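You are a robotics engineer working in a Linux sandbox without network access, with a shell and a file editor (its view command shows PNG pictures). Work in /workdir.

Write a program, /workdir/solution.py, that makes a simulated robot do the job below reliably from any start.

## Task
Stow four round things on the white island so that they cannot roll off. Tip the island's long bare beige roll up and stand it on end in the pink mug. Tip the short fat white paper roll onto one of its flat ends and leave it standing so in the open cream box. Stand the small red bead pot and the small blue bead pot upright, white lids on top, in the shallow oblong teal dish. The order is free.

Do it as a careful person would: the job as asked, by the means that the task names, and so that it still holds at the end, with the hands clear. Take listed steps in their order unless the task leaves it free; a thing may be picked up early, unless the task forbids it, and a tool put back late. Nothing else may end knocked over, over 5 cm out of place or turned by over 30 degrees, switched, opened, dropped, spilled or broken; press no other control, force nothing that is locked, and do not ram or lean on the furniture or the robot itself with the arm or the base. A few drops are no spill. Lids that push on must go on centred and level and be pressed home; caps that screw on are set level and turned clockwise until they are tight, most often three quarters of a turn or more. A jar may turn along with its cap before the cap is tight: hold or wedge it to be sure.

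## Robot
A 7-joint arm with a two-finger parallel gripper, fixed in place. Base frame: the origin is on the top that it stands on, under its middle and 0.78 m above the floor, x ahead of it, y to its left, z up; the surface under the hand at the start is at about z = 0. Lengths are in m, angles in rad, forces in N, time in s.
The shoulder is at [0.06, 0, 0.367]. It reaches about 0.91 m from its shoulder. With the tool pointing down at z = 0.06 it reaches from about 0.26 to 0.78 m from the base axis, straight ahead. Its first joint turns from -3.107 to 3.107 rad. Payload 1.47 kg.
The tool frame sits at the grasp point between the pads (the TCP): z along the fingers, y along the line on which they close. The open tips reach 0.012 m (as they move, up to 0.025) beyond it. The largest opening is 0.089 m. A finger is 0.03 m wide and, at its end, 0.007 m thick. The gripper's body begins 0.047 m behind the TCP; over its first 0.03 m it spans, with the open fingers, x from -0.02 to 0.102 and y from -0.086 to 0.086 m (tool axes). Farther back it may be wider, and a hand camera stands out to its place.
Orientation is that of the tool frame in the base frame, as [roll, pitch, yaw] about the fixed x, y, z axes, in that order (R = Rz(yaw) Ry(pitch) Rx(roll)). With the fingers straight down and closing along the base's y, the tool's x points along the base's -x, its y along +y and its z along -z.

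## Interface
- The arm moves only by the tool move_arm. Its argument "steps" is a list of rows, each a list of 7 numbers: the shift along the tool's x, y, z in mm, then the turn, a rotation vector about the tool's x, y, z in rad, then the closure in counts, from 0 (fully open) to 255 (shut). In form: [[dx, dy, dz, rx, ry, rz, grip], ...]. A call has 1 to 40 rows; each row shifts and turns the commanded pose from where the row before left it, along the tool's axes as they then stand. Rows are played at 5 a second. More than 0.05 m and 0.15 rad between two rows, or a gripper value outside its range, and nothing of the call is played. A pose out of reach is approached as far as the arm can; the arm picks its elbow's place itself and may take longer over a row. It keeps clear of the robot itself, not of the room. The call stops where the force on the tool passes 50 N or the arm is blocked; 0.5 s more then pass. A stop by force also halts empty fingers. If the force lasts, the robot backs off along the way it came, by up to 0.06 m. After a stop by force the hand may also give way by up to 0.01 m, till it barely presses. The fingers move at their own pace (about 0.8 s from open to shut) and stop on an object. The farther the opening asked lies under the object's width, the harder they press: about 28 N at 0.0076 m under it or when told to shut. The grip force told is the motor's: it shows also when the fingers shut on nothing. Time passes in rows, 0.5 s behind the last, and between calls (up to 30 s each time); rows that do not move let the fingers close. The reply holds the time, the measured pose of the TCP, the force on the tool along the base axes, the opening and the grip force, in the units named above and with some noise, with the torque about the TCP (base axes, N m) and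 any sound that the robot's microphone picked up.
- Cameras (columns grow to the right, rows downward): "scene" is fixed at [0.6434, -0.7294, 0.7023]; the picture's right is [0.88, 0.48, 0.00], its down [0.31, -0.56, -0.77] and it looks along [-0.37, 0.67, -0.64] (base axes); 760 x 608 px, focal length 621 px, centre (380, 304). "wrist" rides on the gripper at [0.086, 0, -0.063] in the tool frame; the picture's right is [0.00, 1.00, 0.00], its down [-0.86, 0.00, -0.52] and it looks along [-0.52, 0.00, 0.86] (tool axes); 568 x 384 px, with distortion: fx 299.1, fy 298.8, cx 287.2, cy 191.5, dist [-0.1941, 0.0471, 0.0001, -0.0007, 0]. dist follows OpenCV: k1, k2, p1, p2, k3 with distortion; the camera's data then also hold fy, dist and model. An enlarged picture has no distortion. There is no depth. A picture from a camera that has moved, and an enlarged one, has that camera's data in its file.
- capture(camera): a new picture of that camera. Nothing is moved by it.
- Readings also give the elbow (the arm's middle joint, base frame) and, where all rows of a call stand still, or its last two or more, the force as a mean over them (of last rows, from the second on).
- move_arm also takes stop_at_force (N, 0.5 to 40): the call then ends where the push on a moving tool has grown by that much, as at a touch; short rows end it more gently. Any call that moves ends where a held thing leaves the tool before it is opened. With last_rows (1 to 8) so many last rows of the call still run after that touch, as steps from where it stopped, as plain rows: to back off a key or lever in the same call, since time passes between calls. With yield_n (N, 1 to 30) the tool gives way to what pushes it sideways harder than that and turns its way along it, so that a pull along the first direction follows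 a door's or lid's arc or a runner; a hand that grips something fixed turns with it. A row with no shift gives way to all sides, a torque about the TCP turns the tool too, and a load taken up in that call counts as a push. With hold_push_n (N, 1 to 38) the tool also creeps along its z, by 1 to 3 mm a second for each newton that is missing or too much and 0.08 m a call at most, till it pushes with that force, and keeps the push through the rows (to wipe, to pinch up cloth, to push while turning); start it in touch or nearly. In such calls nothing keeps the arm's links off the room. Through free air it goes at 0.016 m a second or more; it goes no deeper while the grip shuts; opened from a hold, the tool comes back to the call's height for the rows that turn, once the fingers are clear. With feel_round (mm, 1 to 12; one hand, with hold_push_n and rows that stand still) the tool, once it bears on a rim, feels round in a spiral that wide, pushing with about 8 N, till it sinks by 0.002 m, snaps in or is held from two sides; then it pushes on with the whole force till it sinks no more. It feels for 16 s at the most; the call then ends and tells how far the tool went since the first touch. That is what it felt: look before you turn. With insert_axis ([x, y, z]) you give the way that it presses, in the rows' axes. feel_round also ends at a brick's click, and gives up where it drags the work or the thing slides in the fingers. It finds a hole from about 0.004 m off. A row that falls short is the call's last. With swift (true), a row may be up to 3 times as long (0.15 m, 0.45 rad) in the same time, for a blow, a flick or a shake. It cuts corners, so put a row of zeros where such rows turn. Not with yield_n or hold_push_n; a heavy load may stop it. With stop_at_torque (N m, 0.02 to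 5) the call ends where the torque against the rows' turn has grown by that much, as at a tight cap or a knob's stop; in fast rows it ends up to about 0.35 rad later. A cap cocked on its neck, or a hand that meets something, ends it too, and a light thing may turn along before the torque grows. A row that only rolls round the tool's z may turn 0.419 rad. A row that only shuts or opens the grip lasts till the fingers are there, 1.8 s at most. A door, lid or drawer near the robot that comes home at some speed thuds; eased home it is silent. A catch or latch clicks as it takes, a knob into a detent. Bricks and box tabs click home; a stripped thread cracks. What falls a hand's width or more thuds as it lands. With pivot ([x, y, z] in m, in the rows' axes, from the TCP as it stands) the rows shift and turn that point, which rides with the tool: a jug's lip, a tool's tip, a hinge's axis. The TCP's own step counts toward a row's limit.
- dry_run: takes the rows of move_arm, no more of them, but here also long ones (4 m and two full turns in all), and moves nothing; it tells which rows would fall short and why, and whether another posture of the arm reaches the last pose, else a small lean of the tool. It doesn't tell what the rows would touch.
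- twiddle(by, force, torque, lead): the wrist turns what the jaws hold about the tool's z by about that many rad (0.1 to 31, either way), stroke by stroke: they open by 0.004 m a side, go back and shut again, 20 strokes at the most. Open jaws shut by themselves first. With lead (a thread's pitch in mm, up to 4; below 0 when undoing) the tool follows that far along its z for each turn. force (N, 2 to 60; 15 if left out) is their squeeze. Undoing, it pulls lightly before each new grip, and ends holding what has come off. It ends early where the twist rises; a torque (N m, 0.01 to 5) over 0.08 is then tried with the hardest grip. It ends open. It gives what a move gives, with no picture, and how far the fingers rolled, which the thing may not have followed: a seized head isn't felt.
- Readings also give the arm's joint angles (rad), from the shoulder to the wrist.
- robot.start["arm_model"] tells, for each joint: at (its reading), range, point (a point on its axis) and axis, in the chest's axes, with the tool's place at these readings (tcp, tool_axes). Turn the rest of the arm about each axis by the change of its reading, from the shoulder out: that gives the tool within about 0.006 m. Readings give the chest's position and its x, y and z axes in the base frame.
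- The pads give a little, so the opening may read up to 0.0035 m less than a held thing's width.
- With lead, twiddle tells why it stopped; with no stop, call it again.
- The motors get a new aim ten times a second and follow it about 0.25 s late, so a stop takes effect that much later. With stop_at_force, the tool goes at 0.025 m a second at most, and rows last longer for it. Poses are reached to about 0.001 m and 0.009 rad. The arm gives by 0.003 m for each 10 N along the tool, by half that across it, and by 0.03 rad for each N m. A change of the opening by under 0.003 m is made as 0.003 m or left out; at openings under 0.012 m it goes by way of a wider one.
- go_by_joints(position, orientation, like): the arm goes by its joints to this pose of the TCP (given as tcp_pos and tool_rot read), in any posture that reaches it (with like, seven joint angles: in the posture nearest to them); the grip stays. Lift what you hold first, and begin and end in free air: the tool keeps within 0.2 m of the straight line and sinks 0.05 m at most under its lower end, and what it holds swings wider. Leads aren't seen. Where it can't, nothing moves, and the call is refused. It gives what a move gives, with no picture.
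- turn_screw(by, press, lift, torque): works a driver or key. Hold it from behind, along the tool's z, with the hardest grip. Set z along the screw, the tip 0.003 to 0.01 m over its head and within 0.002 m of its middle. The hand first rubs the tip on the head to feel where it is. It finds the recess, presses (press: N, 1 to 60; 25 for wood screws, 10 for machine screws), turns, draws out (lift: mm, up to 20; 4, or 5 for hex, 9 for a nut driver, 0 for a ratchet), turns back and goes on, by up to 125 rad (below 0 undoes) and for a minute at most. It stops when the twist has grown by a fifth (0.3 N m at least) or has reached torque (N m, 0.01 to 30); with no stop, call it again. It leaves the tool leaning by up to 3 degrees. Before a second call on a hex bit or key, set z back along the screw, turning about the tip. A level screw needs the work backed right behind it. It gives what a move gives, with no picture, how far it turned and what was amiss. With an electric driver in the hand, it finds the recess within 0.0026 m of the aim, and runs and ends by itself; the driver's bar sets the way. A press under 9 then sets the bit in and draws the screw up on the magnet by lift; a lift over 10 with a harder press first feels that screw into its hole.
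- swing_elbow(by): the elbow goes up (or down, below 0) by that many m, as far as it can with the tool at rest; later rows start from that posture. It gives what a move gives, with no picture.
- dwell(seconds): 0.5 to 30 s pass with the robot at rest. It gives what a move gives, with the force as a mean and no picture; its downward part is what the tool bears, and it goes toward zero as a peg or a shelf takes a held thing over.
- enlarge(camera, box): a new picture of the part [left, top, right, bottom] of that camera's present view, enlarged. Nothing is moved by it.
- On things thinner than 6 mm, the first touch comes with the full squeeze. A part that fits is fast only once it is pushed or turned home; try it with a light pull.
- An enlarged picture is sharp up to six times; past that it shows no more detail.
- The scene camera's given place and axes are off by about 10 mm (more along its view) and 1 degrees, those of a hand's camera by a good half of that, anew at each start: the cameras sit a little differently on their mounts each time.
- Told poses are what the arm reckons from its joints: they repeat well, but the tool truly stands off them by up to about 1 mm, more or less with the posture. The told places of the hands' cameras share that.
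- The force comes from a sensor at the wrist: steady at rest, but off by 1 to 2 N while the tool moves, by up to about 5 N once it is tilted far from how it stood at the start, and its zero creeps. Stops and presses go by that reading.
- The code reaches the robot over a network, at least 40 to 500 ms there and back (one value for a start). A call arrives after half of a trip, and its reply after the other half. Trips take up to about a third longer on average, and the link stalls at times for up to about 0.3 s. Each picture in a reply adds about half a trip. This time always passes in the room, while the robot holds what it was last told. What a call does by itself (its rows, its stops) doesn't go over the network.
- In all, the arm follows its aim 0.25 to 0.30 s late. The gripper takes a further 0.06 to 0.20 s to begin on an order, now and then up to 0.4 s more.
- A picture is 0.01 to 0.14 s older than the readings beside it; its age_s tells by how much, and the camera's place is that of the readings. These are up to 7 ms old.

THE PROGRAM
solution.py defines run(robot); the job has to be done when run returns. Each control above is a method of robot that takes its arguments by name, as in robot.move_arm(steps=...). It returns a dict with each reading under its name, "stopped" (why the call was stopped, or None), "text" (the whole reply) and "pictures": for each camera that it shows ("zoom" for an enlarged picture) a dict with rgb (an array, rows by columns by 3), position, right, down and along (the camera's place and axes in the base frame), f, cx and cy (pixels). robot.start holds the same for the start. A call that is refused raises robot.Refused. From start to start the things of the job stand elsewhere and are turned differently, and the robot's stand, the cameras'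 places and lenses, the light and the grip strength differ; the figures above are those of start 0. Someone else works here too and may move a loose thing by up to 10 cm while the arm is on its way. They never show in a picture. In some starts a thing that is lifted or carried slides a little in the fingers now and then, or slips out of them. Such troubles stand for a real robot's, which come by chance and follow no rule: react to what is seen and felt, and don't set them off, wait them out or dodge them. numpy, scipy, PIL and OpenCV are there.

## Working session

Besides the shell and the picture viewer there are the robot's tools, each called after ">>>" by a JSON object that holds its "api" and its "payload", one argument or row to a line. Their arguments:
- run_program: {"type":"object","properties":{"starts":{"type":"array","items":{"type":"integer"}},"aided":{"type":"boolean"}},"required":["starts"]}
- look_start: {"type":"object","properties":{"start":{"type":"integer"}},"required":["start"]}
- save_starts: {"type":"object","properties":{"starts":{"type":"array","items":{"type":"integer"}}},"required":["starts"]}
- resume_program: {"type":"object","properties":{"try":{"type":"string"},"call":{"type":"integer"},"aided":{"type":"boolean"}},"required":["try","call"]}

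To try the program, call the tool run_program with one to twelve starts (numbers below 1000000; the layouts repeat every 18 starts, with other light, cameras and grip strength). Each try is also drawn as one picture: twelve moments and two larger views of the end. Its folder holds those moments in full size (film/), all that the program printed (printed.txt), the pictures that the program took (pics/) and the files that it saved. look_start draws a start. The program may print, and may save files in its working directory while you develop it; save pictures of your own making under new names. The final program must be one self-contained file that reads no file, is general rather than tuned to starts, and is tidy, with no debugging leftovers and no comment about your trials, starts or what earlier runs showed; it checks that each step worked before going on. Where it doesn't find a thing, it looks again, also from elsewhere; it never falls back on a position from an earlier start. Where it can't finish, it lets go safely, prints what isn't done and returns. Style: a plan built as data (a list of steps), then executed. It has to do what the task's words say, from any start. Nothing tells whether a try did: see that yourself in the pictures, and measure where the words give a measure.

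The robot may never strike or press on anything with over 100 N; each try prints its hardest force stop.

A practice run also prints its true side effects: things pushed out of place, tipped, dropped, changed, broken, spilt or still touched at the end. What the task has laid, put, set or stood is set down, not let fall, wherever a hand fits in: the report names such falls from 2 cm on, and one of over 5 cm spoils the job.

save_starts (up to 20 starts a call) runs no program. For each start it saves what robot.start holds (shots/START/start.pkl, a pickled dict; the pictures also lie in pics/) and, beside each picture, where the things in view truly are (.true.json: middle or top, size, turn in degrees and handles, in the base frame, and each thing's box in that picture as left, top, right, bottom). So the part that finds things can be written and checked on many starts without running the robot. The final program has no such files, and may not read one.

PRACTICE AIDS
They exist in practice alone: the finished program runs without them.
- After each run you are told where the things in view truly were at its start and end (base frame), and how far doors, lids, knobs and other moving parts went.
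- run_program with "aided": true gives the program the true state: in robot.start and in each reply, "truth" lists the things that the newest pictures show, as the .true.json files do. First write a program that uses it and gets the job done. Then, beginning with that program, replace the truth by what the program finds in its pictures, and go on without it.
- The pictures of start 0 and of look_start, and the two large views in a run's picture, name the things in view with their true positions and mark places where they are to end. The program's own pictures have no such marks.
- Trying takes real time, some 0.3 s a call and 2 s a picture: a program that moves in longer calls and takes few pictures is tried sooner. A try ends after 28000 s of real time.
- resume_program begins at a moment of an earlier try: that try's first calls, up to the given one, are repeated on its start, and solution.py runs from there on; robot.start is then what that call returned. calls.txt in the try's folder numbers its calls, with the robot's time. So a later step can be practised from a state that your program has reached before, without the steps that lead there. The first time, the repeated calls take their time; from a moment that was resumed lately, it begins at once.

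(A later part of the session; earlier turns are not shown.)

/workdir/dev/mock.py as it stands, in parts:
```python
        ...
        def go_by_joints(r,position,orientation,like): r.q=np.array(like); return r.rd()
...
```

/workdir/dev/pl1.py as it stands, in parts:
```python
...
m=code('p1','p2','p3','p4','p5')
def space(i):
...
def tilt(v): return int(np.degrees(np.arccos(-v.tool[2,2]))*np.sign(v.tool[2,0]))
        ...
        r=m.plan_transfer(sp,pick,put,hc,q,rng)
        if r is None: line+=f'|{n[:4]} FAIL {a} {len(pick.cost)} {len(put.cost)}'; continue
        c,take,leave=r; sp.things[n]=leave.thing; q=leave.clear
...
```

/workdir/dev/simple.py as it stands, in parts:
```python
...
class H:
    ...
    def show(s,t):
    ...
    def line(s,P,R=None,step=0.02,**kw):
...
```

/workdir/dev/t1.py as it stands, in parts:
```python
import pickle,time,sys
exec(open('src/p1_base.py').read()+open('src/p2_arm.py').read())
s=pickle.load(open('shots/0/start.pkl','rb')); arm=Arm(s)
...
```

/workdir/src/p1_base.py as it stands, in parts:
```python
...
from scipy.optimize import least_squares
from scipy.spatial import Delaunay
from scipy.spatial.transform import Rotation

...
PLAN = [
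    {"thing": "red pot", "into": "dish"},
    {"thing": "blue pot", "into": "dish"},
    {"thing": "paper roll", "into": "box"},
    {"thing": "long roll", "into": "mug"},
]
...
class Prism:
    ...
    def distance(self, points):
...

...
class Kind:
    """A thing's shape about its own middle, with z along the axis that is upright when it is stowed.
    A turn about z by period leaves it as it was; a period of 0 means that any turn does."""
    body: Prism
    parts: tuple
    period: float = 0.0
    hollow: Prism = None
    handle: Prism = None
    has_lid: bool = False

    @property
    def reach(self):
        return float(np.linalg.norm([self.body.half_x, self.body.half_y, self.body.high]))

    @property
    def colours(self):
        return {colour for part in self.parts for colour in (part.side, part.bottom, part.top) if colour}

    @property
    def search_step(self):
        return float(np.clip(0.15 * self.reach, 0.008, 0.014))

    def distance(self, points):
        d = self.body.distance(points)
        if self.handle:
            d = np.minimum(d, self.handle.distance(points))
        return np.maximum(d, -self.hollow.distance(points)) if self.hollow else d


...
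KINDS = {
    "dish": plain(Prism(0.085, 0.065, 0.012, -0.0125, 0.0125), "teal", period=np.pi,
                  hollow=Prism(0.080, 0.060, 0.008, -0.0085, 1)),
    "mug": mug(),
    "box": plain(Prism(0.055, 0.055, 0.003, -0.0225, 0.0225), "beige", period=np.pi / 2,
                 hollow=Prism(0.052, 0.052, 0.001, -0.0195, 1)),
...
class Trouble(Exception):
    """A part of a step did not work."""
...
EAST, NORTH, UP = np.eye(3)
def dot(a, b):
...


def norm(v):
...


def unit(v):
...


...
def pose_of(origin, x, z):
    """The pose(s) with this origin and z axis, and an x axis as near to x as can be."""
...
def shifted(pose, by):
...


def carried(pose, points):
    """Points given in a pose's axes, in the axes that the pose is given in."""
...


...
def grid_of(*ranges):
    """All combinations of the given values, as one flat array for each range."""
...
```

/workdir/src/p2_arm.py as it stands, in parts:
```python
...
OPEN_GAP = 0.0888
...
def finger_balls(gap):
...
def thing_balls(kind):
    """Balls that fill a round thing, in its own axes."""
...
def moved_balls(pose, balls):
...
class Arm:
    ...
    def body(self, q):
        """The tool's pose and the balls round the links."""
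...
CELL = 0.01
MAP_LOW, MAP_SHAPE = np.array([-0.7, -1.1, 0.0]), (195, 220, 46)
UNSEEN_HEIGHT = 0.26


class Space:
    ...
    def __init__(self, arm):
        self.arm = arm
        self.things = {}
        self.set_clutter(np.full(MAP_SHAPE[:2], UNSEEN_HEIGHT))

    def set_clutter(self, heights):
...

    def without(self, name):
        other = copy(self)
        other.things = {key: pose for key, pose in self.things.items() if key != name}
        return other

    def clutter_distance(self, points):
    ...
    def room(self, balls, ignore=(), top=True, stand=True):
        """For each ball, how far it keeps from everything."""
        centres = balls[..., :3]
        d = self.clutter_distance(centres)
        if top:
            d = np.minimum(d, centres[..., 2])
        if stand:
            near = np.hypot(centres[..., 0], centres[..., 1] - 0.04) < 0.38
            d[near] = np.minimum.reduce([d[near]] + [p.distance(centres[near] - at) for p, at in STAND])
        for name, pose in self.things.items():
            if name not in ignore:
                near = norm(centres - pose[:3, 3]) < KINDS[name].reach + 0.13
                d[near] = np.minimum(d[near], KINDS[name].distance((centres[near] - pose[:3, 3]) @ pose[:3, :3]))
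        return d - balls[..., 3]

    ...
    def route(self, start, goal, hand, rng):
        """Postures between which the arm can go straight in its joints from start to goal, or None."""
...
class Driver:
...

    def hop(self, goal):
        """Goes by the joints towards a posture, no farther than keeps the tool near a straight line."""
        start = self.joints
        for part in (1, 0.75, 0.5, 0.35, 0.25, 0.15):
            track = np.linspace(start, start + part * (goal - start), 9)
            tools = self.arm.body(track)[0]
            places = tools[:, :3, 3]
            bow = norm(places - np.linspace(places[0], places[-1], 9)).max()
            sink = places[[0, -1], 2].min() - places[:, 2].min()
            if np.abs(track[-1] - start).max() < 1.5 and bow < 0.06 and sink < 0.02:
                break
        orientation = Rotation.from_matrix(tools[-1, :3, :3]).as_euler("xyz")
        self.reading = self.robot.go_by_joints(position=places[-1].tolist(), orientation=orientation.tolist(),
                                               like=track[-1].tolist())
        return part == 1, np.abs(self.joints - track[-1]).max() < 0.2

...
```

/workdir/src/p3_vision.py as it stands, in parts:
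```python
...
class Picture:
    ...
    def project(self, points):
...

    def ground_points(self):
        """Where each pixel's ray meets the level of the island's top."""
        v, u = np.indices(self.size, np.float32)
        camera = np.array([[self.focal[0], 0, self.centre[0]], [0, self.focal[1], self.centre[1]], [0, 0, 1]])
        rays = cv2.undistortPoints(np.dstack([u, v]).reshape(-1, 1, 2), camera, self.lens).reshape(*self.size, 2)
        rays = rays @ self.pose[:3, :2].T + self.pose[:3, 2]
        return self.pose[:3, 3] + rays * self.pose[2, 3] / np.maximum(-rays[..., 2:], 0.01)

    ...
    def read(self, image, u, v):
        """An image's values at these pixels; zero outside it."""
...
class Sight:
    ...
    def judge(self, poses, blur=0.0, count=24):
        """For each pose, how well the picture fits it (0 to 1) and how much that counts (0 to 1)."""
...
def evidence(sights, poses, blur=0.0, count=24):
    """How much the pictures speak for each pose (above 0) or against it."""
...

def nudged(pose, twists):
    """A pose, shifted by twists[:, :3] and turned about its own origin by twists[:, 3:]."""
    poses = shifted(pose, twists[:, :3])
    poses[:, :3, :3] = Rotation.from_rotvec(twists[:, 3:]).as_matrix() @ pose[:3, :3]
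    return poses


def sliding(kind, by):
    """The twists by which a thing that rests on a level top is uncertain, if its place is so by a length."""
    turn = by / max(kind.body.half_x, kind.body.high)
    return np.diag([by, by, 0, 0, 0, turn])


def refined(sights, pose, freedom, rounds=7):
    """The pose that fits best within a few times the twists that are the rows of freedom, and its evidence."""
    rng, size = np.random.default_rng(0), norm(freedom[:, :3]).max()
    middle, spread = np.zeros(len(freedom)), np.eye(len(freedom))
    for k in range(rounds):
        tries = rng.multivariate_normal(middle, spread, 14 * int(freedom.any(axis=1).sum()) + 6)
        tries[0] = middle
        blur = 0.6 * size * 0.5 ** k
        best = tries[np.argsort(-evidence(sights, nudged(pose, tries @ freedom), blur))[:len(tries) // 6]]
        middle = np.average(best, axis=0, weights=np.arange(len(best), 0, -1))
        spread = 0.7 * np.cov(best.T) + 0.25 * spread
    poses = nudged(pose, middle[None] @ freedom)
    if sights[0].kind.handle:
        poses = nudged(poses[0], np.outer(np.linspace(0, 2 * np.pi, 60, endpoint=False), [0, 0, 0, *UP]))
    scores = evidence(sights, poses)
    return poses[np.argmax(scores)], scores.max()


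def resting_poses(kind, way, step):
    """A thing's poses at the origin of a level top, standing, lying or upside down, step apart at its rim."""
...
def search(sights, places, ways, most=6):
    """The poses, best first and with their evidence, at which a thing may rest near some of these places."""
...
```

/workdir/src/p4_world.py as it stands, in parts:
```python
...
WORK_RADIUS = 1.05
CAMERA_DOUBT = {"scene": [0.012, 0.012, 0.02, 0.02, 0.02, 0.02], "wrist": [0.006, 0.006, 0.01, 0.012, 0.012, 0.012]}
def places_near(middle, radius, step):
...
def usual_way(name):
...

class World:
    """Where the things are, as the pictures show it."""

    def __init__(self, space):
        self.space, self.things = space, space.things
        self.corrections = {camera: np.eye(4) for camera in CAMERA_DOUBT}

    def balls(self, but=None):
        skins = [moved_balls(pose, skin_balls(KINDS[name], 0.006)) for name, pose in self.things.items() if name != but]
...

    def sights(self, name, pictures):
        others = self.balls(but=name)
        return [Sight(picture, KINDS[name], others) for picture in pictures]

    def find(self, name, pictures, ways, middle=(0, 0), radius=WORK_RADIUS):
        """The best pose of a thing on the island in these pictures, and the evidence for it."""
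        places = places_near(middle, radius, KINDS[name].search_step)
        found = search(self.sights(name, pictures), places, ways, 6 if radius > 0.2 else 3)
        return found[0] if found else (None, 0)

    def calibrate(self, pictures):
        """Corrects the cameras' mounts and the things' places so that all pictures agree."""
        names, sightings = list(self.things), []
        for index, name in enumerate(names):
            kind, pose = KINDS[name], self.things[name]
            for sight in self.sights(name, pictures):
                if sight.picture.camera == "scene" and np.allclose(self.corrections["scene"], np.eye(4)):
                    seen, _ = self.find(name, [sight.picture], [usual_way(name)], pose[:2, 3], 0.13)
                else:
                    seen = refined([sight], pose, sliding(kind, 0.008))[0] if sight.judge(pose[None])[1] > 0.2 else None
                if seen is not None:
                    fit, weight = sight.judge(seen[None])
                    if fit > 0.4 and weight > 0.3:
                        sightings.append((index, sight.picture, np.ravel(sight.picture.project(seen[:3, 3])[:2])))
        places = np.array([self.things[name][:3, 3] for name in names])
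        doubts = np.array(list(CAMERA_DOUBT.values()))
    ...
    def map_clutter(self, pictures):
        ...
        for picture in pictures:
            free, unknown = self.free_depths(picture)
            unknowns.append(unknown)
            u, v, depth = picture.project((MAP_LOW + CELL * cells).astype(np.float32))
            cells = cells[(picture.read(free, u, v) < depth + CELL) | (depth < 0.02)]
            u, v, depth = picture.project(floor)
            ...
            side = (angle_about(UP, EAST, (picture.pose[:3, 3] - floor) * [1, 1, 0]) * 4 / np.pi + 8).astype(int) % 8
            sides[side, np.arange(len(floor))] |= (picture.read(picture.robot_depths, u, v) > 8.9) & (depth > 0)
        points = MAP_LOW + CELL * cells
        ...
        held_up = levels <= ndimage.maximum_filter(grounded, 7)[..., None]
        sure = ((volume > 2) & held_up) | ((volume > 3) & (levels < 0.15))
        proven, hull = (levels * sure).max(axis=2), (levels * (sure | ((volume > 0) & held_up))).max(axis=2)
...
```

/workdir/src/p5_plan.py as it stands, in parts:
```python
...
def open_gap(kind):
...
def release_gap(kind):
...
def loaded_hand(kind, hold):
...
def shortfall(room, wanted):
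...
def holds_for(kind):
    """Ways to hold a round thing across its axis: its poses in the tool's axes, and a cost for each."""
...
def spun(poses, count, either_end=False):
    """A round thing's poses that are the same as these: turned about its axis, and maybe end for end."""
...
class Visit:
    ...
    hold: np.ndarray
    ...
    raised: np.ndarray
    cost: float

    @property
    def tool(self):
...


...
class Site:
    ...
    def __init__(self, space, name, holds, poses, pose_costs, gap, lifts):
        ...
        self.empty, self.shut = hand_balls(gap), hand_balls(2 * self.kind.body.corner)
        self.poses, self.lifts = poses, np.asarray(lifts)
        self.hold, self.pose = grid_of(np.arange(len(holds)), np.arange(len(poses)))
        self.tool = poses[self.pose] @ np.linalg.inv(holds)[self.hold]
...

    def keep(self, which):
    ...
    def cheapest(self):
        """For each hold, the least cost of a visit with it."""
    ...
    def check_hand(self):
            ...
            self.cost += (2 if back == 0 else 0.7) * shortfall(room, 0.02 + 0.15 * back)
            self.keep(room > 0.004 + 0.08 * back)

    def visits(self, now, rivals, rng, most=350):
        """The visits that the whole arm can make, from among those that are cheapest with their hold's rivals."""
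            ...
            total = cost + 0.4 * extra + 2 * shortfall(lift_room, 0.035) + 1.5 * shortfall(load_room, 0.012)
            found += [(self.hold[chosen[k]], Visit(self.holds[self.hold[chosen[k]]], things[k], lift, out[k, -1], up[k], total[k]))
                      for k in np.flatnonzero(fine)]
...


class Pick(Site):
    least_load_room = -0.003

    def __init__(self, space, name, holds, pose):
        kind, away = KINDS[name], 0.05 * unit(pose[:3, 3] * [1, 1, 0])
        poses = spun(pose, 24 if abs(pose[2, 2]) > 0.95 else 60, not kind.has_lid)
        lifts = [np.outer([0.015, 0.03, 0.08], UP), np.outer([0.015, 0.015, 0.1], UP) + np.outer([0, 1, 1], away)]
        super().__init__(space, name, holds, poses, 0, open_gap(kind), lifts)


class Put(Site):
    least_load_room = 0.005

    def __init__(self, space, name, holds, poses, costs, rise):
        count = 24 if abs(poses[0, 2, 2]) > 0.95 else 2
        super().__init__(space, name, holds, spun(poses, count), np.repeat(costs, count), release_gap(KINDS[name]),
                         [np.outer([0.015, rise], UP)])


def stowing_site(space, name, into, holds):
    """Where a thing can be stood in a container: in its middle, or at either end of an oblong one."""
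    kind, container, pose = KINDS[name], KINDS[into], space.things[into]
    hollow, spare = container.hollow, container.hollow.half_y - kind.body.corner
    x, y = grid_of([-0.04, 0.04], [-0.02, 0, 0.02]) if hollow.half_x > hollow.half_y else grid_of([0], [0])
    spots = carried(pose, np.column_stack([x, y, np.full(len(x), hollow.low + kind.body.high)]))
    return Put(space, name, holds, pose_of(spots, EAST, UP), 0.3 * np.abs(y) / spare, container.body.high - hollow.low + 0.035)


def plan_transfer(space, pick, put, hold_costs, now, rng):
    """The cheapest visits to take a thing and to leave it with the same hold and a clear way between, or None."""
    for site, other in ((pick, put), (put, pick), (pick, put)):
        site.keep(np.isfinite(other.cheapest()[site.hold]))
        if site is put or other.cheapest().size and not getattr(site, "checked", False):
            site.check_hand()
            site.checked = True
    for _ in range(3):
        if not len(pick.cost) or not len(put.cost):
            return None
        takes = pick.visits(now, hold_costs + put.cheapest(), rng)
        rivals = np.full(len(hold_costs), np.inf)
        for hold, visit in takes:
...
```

```bash
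cd /workdir; cat > dev/pl2.py <<'E'
from pl1 import *
sp,q=space(8); rng=np.random.default_rng(0); n='long roll'
print({k:np.round(v[:3,3],3) for k,v in sp.things.items()}, sp.things[n][:3,2])
holds,hc=m.holds_for(m.KINDS[n]); print(len(holds))
pick=m.Pick(sp,n,holds,sp.things[n]); put=m.stowing_site(sp,n,'mug',holds)
pick.check_hand(); put.check_hand(); print(len(pick.cost),len(put.cost))
a=pick.visits(q,hc,rng); b=put.visits(q,hc+pick.cheapest(),rng); print(len(a),len(b),len({h for h,v in a}&{h for h,v in b}))
print(sorted((round(v.cost,1),tilt(v),np.round(v.tool[:3,3],2).tolist()) for h,v in a)[:10])
print(sorted((round(v.cost,1),tilt(v),np.round(v.tool[:3,3],2).tolist()) for h,v in b)[:10])
pairs=sorted(((t.cost+l.cost+.2*np.linalg.norm(t.raised-l.raised),t,l) for h,t in a for g,l in b if g==h),key=lambda p:p[0])
for c,t,l in pairs[:40:8]: print(c,np.round(t.raised,2),np.round(l.raised,2),sp.without(n).route(t.raised,l.raised,m.loaded_hand(m.KINDS[n],t.hold),rng) is not None)
print(sp.arm.lengths,sp.arm.offsets.round(3),sp.arm.shoulder,sp.arm.low,sp.arm.high,sp.arm.stretched)
for i in (3,11):
    sp,q=space(i); print(sp.things[n][:3,3],sp.things[n][:3,2])
E
python3 dev/pl2.py
```

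```text
{'dish': array([0.437, 0.3  , 0.012]), 'box': array([0.198, 0.249, 0.022]), 'mug': array([0.021, 0.349, 0.048]), 'long roll': array([ 0.041, -0.238,  0.021]), 'red pot': array([0.305, 0.189, 0.032]), 'blue pot': array([0.496, 0.062, 0.032]), 'paper roll': array([0.309, 0.105, 0.033])} [0.8362554  0.54834014 0.        ]
324
294 3538
0 264 0
[]
[(np.float64(0.2), 70, [0.03, 0.35, 0.14]), (np.float64(0.2), 70, [0.03, 0.35, 0.14]), (np.float64(0.2), 70, [0.03, 0.35, 0.14]), (np.float64(0.2), 70, [0.03, 0.35, 0.14]), (np.float64(0.2), 70, [0.03, 0.35, 0.14]), (np.float64(0.2), 70, [0.03, 0.35, 0.17]), (np.float64(0.2), 70, [0.03, 0.35, 0.17]), (np.float64(0.2), 70, [0.03, 0.36, 0.14]), (np.float64(0.2), 70, [0.03, 0.36, 0.14]), (np.float64(0.2), 70, [0.03, 0.36, 0.14])]
[0.29766302 0.35112879] [[ 0.     0.     0.   ]
 [ 0.     0.293 -0.   ]
 [-0.    -0.    -0.053]
 [ 0.     0.342 -0.078]
 [ 0.     0.     0.   ]
 [-0.     0.097 -0.076]
 [ 0.15   0.    -0.   ]] [ 6.000e-02 -2.240e-04  3.672e-01] [-3.05433 -2.02458 -3.05433 -0.05236 -3.05433 -1.65806 -3.05433] [3.05433 2.05949 3.05433 3.15905 3.05433 3.10669 3.05433] 0.39983473572794825
[0.90816911 0.05038681 0.021     ] [-0.51928499  0.85460113  0.        ]
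[ 0.70648585 -0.55364504  0.021     ] [0.12119717 0.99262845 0.        ]
```

```bash
cd /workdir; python3 - <<'E'
s=open('src/p1_base.py').read()
s=s.replace("from scipy.spatial import Delaunay\n","")
open('src/p1_base.py','w').write(s)

s=open('src/p2_arm.py').read()
s=s.replace("UNSEEN_HEIGHT = 0.26\n","UNSEEN_NEAR, UNSEEN_FAR = 0.26, 0.45\n")
s=s.replace('''        self.things = {}
        self.set_clutter(np.full(MAP_SHAPE[:2], UNSEEN_HEIGHT))
''','''        self.things, self.held = {}, None
        self.set_clutter(np.full(MAP_SHAPE[:2], UNSEEN_NEAR))
''')
s=s.replace('''    def without(self, name):
        other = copy(self)
        other.things = {key: pose for key, pose in self.things.items() if key != name}
        return other
''','''    def holding(self, name):
        other = copy(self)
        other.held = name
        return other
''')
s=s.replace("            if name not in ignore:","            if name not in ignore and name != self.held:")
a=s.index('    def hop(self')
s=s[:a]+'''    def hop(self, goal, longest):
        """Goes by the joints towards a posture, no farther than keeps the tool near a straight line.
        Tells whether that was all the way, and whether the arm took the posture asked for."""
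        start = self.joints
        for part in (1, 0.75, 0.5, 0.35, 0.25, 0.15, 0.1):
            track = np.linspace(start, start + part * (goal - start), 9)
            tools = self.arm.body(track)[0]
            places = tools[:, :3, 3]
            bow = norm(places - np.linspace(places[0], places[-1], 9)).max()
            sink = places[[0, -1], 2].min() - places[:, 2].min()
            if np.abs(track[-1] - start).max() < longest and bow < 0.06 and sink < 0.02:
                break
        orientation = Rotation.from_matrix(tools[-1, :3, :3]).as_euler("xyz")
        self.reading = self.robot.go_by_joints(position=places[-1].tolist(), orientation=orientation.tolist(),
                                               like=track[-1].tolist())
        if self.reading["stopped"]:
            raise Trouble(self.reading["stopped"])
        return part == 1, np.abs(self.joints - track[-1]).max() < 0.2

    def travel(self, goal, hand, corners=None):
        """Goes to a posture along a clear route, for a hand (and load) that fills the given balls."""
        for longest in (1.5, 0.7, 0.4):
            corners = self.space.route(self.joints, goal, hand, self.rng) if corners is None else corners
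            if corners is None:
                raise Trouble("there is no clear way")
            ahead, on_route, corners = list(corners[1:]), True, None
            while ahead and on_route:
                try:
                    arrived, on_route = self.hop(ahead[0], longest)
                except self.robot.Refused:
                    break
                if arrived and on_route:
                    ahead.pop(0)
            if not ahead:
                return
        raise Trouble("the arm does not take the planned way")
'''
open('src/p2_arm.py','w').write(s)

s=open('src/p3_vision.py').read()
s=s.replace('''        best = tries[np.argsort(-evidence(sights, nudged(pose, tries @ freedom), blur))[:len(tries) // 6]]
''','''        scores = evidence(sights, nudged(pose, tries @ freedom), blur) - 0.004 * dot(tries, tries)
        best = tries[np.argsort(-scores)[:len(tries) // 6]]
''')
s=s.replace("    turn = by / max(kind.body.half_x, kind.body.high)\n    return np.diag([by, by, 0, 0, 0, turn])\n",
'''    return np.diag([by, by, 0, 0, 0, by / max(kind.body.half_x, kind.body.high)])[[0, 1, 5]]


def tumbling(kind, by):
    """The same for a thing that may rest any way on anything."""
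    return np.diag([by] * 3 + [by / kind.body.high] * 3)


def pivoting(pose, about, axis, angle):
    """The twist that turns a pose by an angle about an axis through a point."""
    return np.concatenate([np.cross(angle * axis, pose[:3, 3] - about), angle * axis])
''')
s=s.replace("14 * int(freedom.any(axis=1).sum()) + 6","16 * len(freedom)")
s=s.replace('''def nudged(''','''def mean_fit(sights, pose):
    """How well the pictures fit a pose, and how many pictures' worth of the thing they would show."""
    fits, weights = np.array([sight.judge(pose[None]) for sight in sights])[..., 0].T
    return fits @ weights / (weights.sum() + 1e-6), weights.sum()


def nudged(''')
s=s.replace('''    def ground_points(self):''','''    def shows(self, points):
        """Which points lie in the picture, and not behind the robot."""
        u, v, depth = self.project(points)
        return (self.read(self.robot_depths, u, v) > depth) & (depth > 0.03)

    def ground_points(self):''')
open('src/p3_vision.py','w').write(s)

s=open('src/p4_world.py').read()
a=s.index('    def find('); b=s.index('    def calibrate')
s=s[:a]+'''    def find(self, name, pictures, ways, middle=(0, 0), radius=WORK_RADIUS, least=0.3):
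        """The best pose of a thing in these pictures, or None if they do not speak for it enough."""
        sights, places = self.sights(name, pictures), places_near(middle, radius, KINDS[name].search_step)
        for pose, score in search(sights, places, ways, 6 if radius > 0.2 else 3):
            if score > least and mean_fit(sights, pose)[0] > (0.45 if "white" in KINDS[name].colours else 0.35):
                return pose
        return None

    def contents(self, container):
        return [step["thing"] for step in PLAN if step["into"] == container and self.is_stowed(**step)]

    def is_stowed(self, thing, into):
        """Whether a thing stands on its end on the floor of a container, by where both were last seen."""
        if thing not in self.things or into not in self.things or thing == self.space.held:
            return False
        kind, hollow, pose = KINDS[thing], KINDS[into].hollow, np.linalg.inv(self.things[into]) @ self.things[thing]
        axis = pose[:3, 2] * (1 if kind.has_lid else np.sign(pose[2, 2]))
        foot = pose[:3, 3] - kind.body.high * axis
        inside = replace(hollow, low=-1).distance(foot) < 0.009 - kind.body.corner
        return bool(inside and abs(foot[2] - hollow.low) < 0.014 and axis[2] > np.cos(0.45 if kind.reach > 0.1 else 0.25))

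    def recheck(self, name, pictures, closely=False):
        """Follows a thing that new pictures show elsewhere. Tells whether they show it (True), show that it is
        gone (False) or do not tell (None)."""
        kind, old, sights = KINDS[name], self.things[name], self.sights(name, pictures)
        old_fit, weight = mean_fit(sights, old)
        if weight < 0.25 or (old_fit > 0.55 and not closely):
            return None if weight < 0.25 else True
        pose = refined(sights, old, sliding(kind, 0.005))[0]
        if mean_fit(sights, pose)[0] < 0.55:
            way = "lying" if abs(old[2, 2]) < 0.7 else "standing"
            other = self.find(name, pictures, [way], old[:2, 3], 0.15, evidence(sights, pose[None])[0].clip(0) + 0.12)
            pose = pose if other is None else other
        fit = mean_fit(sights, pose)[0]
        if fit > 0.4 and fit > old_fit + (0.02 if closely else 0.12):
            for thing in self.contents(name):
                self.things[thing] = shifted(self.things[thing], pose[:3, 3] - old[:3, 3])
            self.things[name] = pose
        return bool(fit > 0.3)

'''+s[b:]
s=s.replace('''seen, _ = self.find(name, [sight.picture], [usual_way(name)], pose[:2, 3], 0.13)''','''seen = self.find(name, [sight.picture], [usual_way(name)], pose[:2, 3], 0.15, 0.05)''')
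s=s.replace('''        self.corrections = {camera: np.eye(4) for camera in CAMERA_DOUBT}
''','''        self.corrections = {camera: np.eye(4) for camera in CAMERA_DOUBT}
        self.bare = np.zeros(MAP_SHAPE[:2], bool)
''')
s=s.replace('''class World:''','''def cells_of(points):
    return np.clip(np.rint((points - MAP_LOW) / CELL).astype(np.int32)[..., :2], 0, np.subtract(MAP_SHAPE[:2], 1))


def outside_of(places):
    """For each cell of the map, how far it lies outside the area between these places and the robot."""
    area = np.ones(MAP_SHAPE[:2], np.uint8)
    cv2.fillConvexPoly(area, cv2.convexHull(cells_of(np.vstack([places, np.zeros(3)]))[:, ::-1].copy()), 0)
    return CELL * ndimage.distance_transform_edt(area)


def unseen_heights(places):
    """How high things are taken to stand where no picture has shown them: higher away from the work."""
    near = (outside_of(places) < 0.22) | (outside_of(np.zeros((1, 3))) < 0.38)
    return np.where(near, UNSEEN_NEAR, UNSEEN_FAR)


class World:''')
s=s.replace('''    def sights(self''','''    @property
    def places(self):
        return np.array([pose[:3, 3] for pose in self.things.values()]).reshape(-1, 3)

    def sights(self''')
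a=s.index("        sure = ((volume > 2)")
s=s[:a]+'''        jutting = (volume > 3) & (levels < 0.15)
        jutting &= ndimage.binary_propagation(grounded > 0.05, np.ones((3, 3)), jutting.any(axis=2) | (grounded > 0))[..., None]
        sure = ((volume > 2) & held_up) | jutting
        proven, hull = (levels * sure).max(axis=2), (levels * (sure | ((volume > 0) & held_up))).max(axis=2)
        hull[tuple(cells_of(self.balls()[:, :3]).T)] = 0
        unseen = np.where(sides.sum(axis=0).reshape(MAP_SHAPE[:2]) >= 3, 0, unseen_heights(self.places))
        self.bare = bare.reshape(MAP_SHAPE[:2])
        self.space.set_clutter(np.minimum(hull, np.maximum(ndimage.maximum_filter(proven + 0.02 * (proven > 0), 7), unseen)))
'''
s=s.replace("(picture.read(picture.robot_depths, u, v) > 8.9) & (depth > 0)","picture.shows(floor)")
open('src/p4_world.py','w').write(s)

s=open('src/p5_plan.py').read()
s=s.replace('''        self.poses, self.lifts = poses, np.asarray(lifts)
''','''        self.gap, self.poses, self.lifts = gap, poses, np.asarray(lifts)
''')
s=s.replace('''    cost: float

''','''    gap: float
    cost: float

''')
s=s.replace("out[k, -1], up[k], total[k]))","out[k, -1], up[k], self.gap, total[k]))")
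s=s.replace('''            self.keep(room > 0.004 + 0.08 * back)
''','''            self.keep(room > 0.004 + 0.08 * back)
        return self
''')
a=s.index('class Pick'); 
s=s[:a]+'''class Pick(Site):
    """Taking a thing. With skewed, the open fingers stand askew over a lying thing's near end and swing it
    into line as they shut: that reaches things which lie too far out, or too close to others."""
    least_load_room = -0.003

    def __init__(self, space, name, holds, skewed=False):
        kind, pose = KINDS[name], space.things[name]
        skews = np.array([-0.55, -0.4, -0.25, 0.25, 0.4, 0.55] if skewed else [0.0])
        near_end = -np.sign(pose[:3, 2] @ pose[:3, 3]) * max(kind.body.high - 0.035, 0) * pose[:3, 2]
        turns = np.outer(skews, UP)
        swung = nudged(pose, np.hstack([near_end - Rotation.from_rotvec(turns).apply(near_end), turns]))
        halfway = moved_balls((swung + pose) / 2, thing_balls(kind))
        fits = (space.room(halfway, [name], top=False).min(axis=1) > 0.004) | (skews == 0)
        count = 24 if abs(pose[2, 2]) > 0.95 else 60
        poses = [spun(one, count, not kind.has_lid) for one in swung]
        costs = np.repeat(np.where(fits, 3 * np.abs(skews), np.inf), len(poses[0]))
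        away = 0.05 * unit(pose[:3, 3] * [1, 1, 0])
        lifts = [np.outer([0.015, 0.03, 0.08], UP), np.outer([0.015, 0.015, 0.1], UP) + np.outer([0, 1, 1], away)]
        super().__init__(space, name, holds, np.concatenate(poses), costs, OPEN_GAP if skewed else open_gap(kind), lifts)
        if skewed:
            fingers = finger_balls(OPEN_GAP)
            room = (kind.distance(carried(np.linalg.inv(pose) @ self.tool, fingers[:, :3])) - fingers[:, 3]).min(axis=1, initial=9)
            between = kind.distance(carried(np.linalg.inv(pose) @ self.tool, np.array([[0, 0, 0.01]])))[:, 0] < 0
            self.cost += 2 * shortfall(room, 0.012)
            self.keep((room > 0.005) & between)


class Put(Site):
    """Setting a thing down from straight above."""
    least_load_room = 0.005

    def __init__(self, space, name, holds, poses, costs, rise):
        super().__init__(space, name, holds, poses, costs, release_gap(KINDS[name]), [np.outer([0.015, rise], UP)])


def stowing_site(space, name, into, holds):
    """Where a thing can be stood in a container: in its middle, or at either end of an oblong one."""
    kind, container, pose = KINDS[name], KINDS[into], space.things[into]
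    hollow, spare = container.hollow, container.hollow.half_y - kind.body.corner
    x, y = grid_of([-0.04, 0.04], [-0.02, 0, 0.02]) if hollow.half_x > hollow.half_y else grid_of([0], [0])
    spots = carried(pose, np.column_stack([x, y, np.full(len(x), hollow.low + kind.body.high)]))
    poses = spun(pose_of(spots, EAST, UP), 24, len(holds) == 1 and not kind.has_lid)
    costs = np.repeat(0.3 * np.abs(y) / spare, 24)
    return Put(space, name, holds, poses, np.resize(costs, len(poses)), container.body.high - hollow.low + 0.035)


def resting_site(world, name, holds, rng):
    """Free places among the things, in easy reach, where a thing can be laid or stood to take it anew."""
    kind, space = KINDS[name], world.space
    spots = places_near((0, 0), 0.72, 0.02)
    cells = tuple(cells_of(spots).T)
    spots = spots[(outside_of(world.places)[cells] < 0.05) & (norm(spots) > 0.3)]
    lying = resting_poses(kind, "lying", kind.body.high * np.pi / 11.5)
    poses = shifted(lying, spots[:, None]).reshape(-1, 4, 4)
    if kind.reach < 0.1:
        poses = np.concatenate([poses, shifted(resting_poses(kind, "standing", 1), spots)])
    room = space.room(moved_balls(poses, thing_balls(kind)), [name], top=False).min(axis=1)
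    standing, radius = poses[:, 2, 2] > 0.5, norm(poses[:, :3, 3])
    across = np.where(standing, 0, 1 - np.abs(dot(poses[:, :3, 2], poses[:, :3, 3])) / radius)
    costs = 4 * shortfall(room, 0.09) + 3 * np.abs(radius - 0.52) + 0.3 * across + 0.3 * rng.random(len(poses))
    costs += np.where(world.bare[tuple(cells_of(poses[:, :3, 3]).T)], 0, 1) + np.where(standing, 0, 1)
    best = [k for mask in (standing, ~standing) for k in np.flatnonzero(mask)[np.argsort(costs[mask])[:6]] if room[k] > 0.02]
    if not best:
        raise Trouble("there is no free place to set it down")
    turns = [spun(poses[k], 24 if standing[k] else 2, not kind.has_lid) for k in best]
    return Put(space, name, holds, np.concatenate(turns), np.repeat(costs[best], [len(t) for t in turns]), 0.06)


def plan_transfer(space, pick, put, hold_costs, now, rng):
    """The cheapest visit to take a thing so that it can be left at the other site, or None."""
    pick.keep(np.isfinite(pick.cost + put.cheapest()[pick.hold]))
    put.keep(np.isfinite(pick.check_hand().cheapest()[put.hold]))
    pick.keep(np.isfinite(put.check_hand().cheapest()[pick.hold]))
    for _ in range(3 if len(pick.cost) else 0):
        takes = pick.visits(now, hold_costs + put.cheapest(), rng)
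        rivals = np.full(len(hold_costs), np.inf)
        for hold, visit in takes:
            rivals[hold] = min(rivals[hold], visit.cost + hold_costs[hold])
        leaves = put.visits(now, rivals, rng) if takes else []
        pairs = sorted(((hold_costs[hold] + take.cost + leave.cost + 0.2 * norm(take.raised - leave.raised), take, leave)
                        for hold, take in takes for same, leave in leaves if same == hold), key=lambda pair: pair[0])
        for cost, take, leave in pairs[:40:8]:
            if space.holding(pick.name).route(take.raised, leave.raised, loaded_hand(pick.kind, take.hold), rng) is not None:
                return cost, take, leave
    return None
'''
open('src/p5_plan.py','w').write(s)

s=open('dev/pl1.py').read()
s=s.replace("pick=m.Pick(sp,n,holds,sp.things[n]);","pick=m.Pick(sp,n,holds);").replace('''        if r is None: line''','''        if r is None: line+=' SKEW'; r=m.plan_transfer(sp,m.Pick(sp,n,holds,True),m.stowing_site(sp,n,st['into'],holds),hc,q,rng)
        if r is None: line''')
open('dev/pl1.py','w').write(s)
E
python3 dev/v12.py 3 8 11 ; cp /tmp/map*.pkl dev/cache/; python3 dev/pl1.py 3 8 11
```

```text
3 4.557826519012451
8 4.812616348266602
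11 4.487639904022217
 3|red  0.7(0.3,0.3) 9,9 3s|blue 0.4(0.1,0.1) 9,9 3s|pape 1.3(0.2,0.5) -30,60 1s SKEW|long 3.4(2.2,0.1) -40,49 1s
 8|red  0.8(0.3,0.2) 9,9 3s|blue 0.4(0.1,0.1) 20,20 3s|pape 1.7(0.3,0.7) 49,-40 2s|long 1.7(0.5,0.2) -5,-90 2s
11|red  0.7(0.3,0.3) -20,-20 3s|blue 0.8(0.2,0.2) -40,-40 2s|pape 2.8(0.6,1.4) -26,70 1s SKEW|long 3.4(1.8,0.5) -40,49 1s
```

```bash
cd /workdir && ls -la . src dev && wc -l src/*.py && cat src/p1_base.py
```

```text
.:
total 68
drwxr-xr-x  8 agent agent  4096 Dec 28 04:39 .
drwxr-xr-x 22 root  root   4096 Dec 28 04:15 ..
drwxr-xr-x  4 agent agent  4096 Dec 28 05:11 dev
drwxr-xr-x  2 agent agent  4096 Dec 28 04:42 pics
drwxr-xr-x 26 agent agent  4096 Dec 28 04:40 runs
drwxr-xr-x 20 agent agent  4096 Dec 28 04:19 shots
-rw-r--r--  1 agent agent 26516 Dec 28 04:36 solution.py
drwxr-xr-x  2 agent agent  4096 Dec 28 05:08 src
drwxr-xr-x  3 agent agent  4096 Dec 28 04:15 start0
-rw-r--r--  1 agent agent   969 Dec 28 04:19 tools_sheet.py

dev:
total 104
drwxr-xr-x 4 agent agent 4096 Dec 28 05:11 .
drwxr-xr-x 8 agent agent 4096 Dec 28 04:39 ..
drwxr-xr-x 2 agent agent 4096 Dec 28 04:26 __pycache__
drwxr-xr-x 2 agent agent 4096 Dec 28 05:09 cache
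-rw-r--r-- 1 agent agent 2647 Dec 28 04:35 collect.py
-rw-r--r-- 1 agent agent 2617 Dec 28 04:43 colstat.py
-rw-r--r-- 1 agent agent 1900 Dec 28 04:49 data.py
-rw-r--r-- 1 agent agent 1740 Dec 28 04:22 kin.py
-rw-r--r-- 1 agent agent 1262 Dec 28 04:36 mock.py
-rw-r--r-- 1 agent agent  194 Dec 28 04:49 par.sh
-rw-r--r-- 1 agent agent 1283 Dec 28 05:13 pl1.py
-rw-r--r-- 1 agent agent 1142 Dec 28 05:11 pl2.py
-rw-r--r-- 1 agent agent 2342 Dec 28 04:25 simple.py
-rw-r--r-- 1 agent agent 1280 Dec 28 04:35 t1.py
-rw-r--r-- 1 agent agent  626 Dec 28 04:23 v1.py
-rw-r--r-- 1 agent agent 1308 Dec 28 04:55 v10.py
-rw-r--r-- 1 agent agent 1478 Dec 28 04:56 v11.py
-rw-r--r-- 1 agent agent 1502 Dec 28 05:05 v12.py
-rw-r--r-- 1 agent agent 1452 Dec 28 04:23 v2.py
-rw-r--r-- 1 agent agent 1026 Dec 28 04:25 v3.py
-rw-r--r-- 1 agent agent 1557 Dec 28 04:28 v4.py
-rw-r--r-- 1 agent agent 2079 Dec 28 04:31 v5.py
-rw-r--r-- 1 agent agent 1440 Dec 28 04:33 v6.py
-rw-r--r-- 1 agent agent 1217 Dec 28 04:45 v7.py
-rw-r--r-- 1 agent agent  840 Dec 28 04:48 v8.py
-rw-r--r-- 1 agent agent 1462 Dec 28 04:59 v9.py

src:
total 80
drwxr-xr-x 2 agent agent  4096 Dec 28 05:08 .
drwxr-xr-x 8 agent agent  4096 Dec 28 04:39 ..
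-rw-r--r-- 1 agent agent  7103 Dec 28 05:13 p1_base.py
-rw-r--r-- 1 agent agent 19069 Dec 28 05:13 p2_arm.py
-rw-r--r-- 1 agent agent 18161 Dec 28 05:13 p3_vision.py
-rw-r--r-- 1 agent agent 10399 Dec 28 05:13 p4_world.py
-rw-r--r-- 1 agent agent 12288 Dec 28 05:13 p5_plan.py
  200 src/p1_base.py
  368 src/p2_arm.py
  354 src/p3_vision.py
  180 src/p4_world.py
  224 src/p5_plan.py
 1326 total
"""Stows four round things: the long roll in the mug, the paper roll in the box, two bead pots in the dish.

The things are found by fitting their shapes to the pictures of both cameras, which also calibrates the
cameras. Whatever else stands on the island is carved out of the same pictures as a height map. Each step
of PLAN is then planned against that model, carried out, and checked in new pictures.
Lengths are in m and angles in rad; a pose is a 4 x 4 matrix in the base frame.
"""
from copy import copy
from dataclasses import dataclass, replace
from functools import cache, cached_property

import cv2
import numpy as np
from scipy import ndimage
from scipy.optimize import least_squares
from scipy.spatial.transform import Rotation

# ---------------------------------------------------------------------------------------------- the job

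PLAN = [
    {"thing": "red pot", "into": "dish"},
    {"thing": "blue pot", "into": "dish"},
    {"thing": "paper roll", "into": "box"},
    {"thing": "long roll", "into": "mug"},
]


@dataclass(frozen=True)
class Prism:
    """A rounded rectangle, drawn out along its own z from low to high."""
    half_x: float
    half_y: float
    corner: float
    low: float
    high: float
    shift_x: float = 0.0

    def distance(self, points):
        x = np.abs(points[..., 0] - self.shift_x) - self.half_x + self.corner
        y = np.abs(points[..., 1]) - self.half_y + self.corner
        side = np.hypot(np.maximum(x, 0), np.maximum(y, 0)) + np.minimum(np.maximum(x, y), 0) - self.corner
        end = np.maximum(self.low - points[..., 2], points[..., 2] - self.high)
        return np.hypot(np.maximum(side, 0), np.maximum(end, 0)) + np.minimum(np.maximum(side, end), 0)

    @cache
    def outline(self, count):
        """Evenly spaced points round the rectangle, anticlockwise, and their outward normals."""
        angles = (np.arange(360) + 0.5) * np.pi / 180
        normals = np.column_stack([np.cos(angles), np.sin(angles)])
        points = np.sign(normals) * [self.half_x - self.corner, self.half_y - self.corner] + self.corner * normals
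        gone = np.cumsum(norm(points - np.roll(points, 1, axis=0)))
        at = (np.arange(count) + 0.5) * gone[-1] / count
        points, normals = (np.column_stack([np.interp(at, gone, c, period=gone[-1]) for c in v.T])
                           for v in (points, normals))
        return points + [self.shift_x, 0], normals


def cylinder(radius, low, high):
    return Prism(radius, radius, radius, low, high)


@dataclass(frozen=True)
class Part:
    """A part of a thing as a camera sees it: the colours of its side and ends (None where they don't show)."""
    shape: Prism
    side: str = None
    bottom: str = None
    top: str = None
    edged: bool = True


@dataclass(frozen=True)
class Kind:
    """A thing's shape about its own middle, with z along the axis that is upright when it is stowed.
    A turn about z by period leaves it as it was; a period of 0 means that any turn does."""
    body: Prism
    parts: tuple
    period: float = 0.0
    hollow: Prism = None
    handle: Prism = None
    has_lid: bool = False

    @property
    def reach(self):
        return float(np.linalg.norm([self.body.half_x, self.body.half_y, self.body.high]))

    @property
    def colours(self):
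        return {colour for part in self.parts for colour in (part.side, part.bottom, part.top) if colour}

    @property
    def search_step(self):
        return float(np.clip(0.15 * self.reach, 0.008, 0.014))

    def distance(self, points):
        d = self.body.distance(points)
        if self.handle:
            d = np.minimum(d, self.handle.distance(points))
        return np.maximum(d, -self.hollow.distance(points)) if self.hollow else d


def plain(body, colour, *details, **options):
    return Kind(body, (Part(body, colour, colour, colour), *details), **options)


def bead_pot(colour):
    parts = Part(cylinder(0.017, -0.032, 0.021), colour, colour), Part(cylinder(0.018, 0.021, 0.032), "grey", top="grey")
    return Kind(cylinder(0.018, -0.032, 0.032), parts, has_lid=True)


def mug():
    parts = (Part(cylinder(0.037, -0.0475, 0.0475), "pink", top="grey"),
             Part(Prism(0.005, 0.005, 0.005, -0.010, 0.028, 0.069), "pink", top="pink", edged=False))
    return Kind(cylinder(0.039, -0.0475, 0.0475), parts, 2 * np.pi, cylinder(0.034, -0.0405, 1),
                Prism(0.021, 0.009, 0.004, -0.03, 0.04, 0.057))


KINDS = {
    "dish": plain(Prism(0.085, 0.065, 0.012, -0.0125, 0.0125), "teal", period=np.pi,
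                  hollow=Prism(0.080, 0.060, 0.008, -0.0085, 1)),
    "mug": mug(),
    "box": plain(Prism(0.055, 0.055, 0.003, -0.0225, 0.0225), "beige", period=np.pi / 2,
                 hollow=Prism(0.052, 0.052, 0.001, -0.0195, 1)),
    "red pot": bead_pot("red"),
    "blue pot": bead_pot("blue"),
    "long roll": plain(cylinder(0.021, -0.135, 0.135), "beige",
                       *(Part(cylinder(0.018, z - 0.002, z + 0.002), "dark", edged=False) for z in (-0.112, 0.112))),
    "paper roll": plain(cylinder(0.033, -0.040, 0.040), "white",
                        Part(cylinder(0.005, -0.040, 0.040), bottom="dark", top="dark", edged=False)),
}


class Trouble(Exception):
    """A part of a step did not work."""


# ---------------------------------------------------------------------------------------------- geometry

EAST, NORTH, UP = np.eye(3)


def dot(a, b):
    return np.einsum("...i,...i->...", a, b)


def norm(v):
    return np.sqrt(dot(v, v))


def unit(v):
    return v / np.maximum(norm(v), 1e-12)[..., None]


def turned(v, axis, angle):
    """Turns v about an axis that is square to it."""
    angle = np.asarray(angle)[..., None]
    return np.cos(angle) * v + np.sin(angle) * np.cross(axis, v)


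def angle_about(axis, a, b):
    return np.arctan2(dot(np.cross(a, b), axis), dot(a, b))


def wrapped(angle):
    return (angle + np.pi) % (2 * np.pi) - np.pi


def pose_of(origin, x, z):
    """The pose(s) with this origin and z axis, and an x axis as near to x as can be."""
    origin, x, z = np.broadcast_arrays(np.asarray(origin, float), x, z)
    z = unit(z)
    y = unit(np.cross(z, x))
    pose = np.zeros(origin.shape[:-1] + (4, 4))
    pose[..., :3, :] = np.stack([np.cross(y, z), y, z, origin], axis=-1)
    pose[..., 3, 3] = 1
    return pose


def shifted(pose, by):
    by = np.asarray(by, float)
    out = np.broadcast_to(pose, np.broadcast_shapes(pose.shape[:-2], by.shape[:-1]) + (4, 4)).copy()
    out[..., :3, 3] += by
    return out


def carried(pose, points):
    """Points given in a pose's axes, in the axes that the pose is given in."""
    return points @ np.swapaxes(pose[..., :3, :3], -1, -2) + pose[..., None, :3, 3]


def turn_between(a, b):
    """The rotation vector, in the base axes, that takes pose a's axes to pose b's."""
    return Rotation.from_matrix(b[..., :3, :3] @ np.swapaxes(a[..., :3, :3], -1, -2)).as_rotvec()


def grid_of(*ranges):
    """All combinations of the given values, as one flat array for each range."""
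    return [g.ravel() for g in np.meshgrid(*ranges, indexing="ij")]
```

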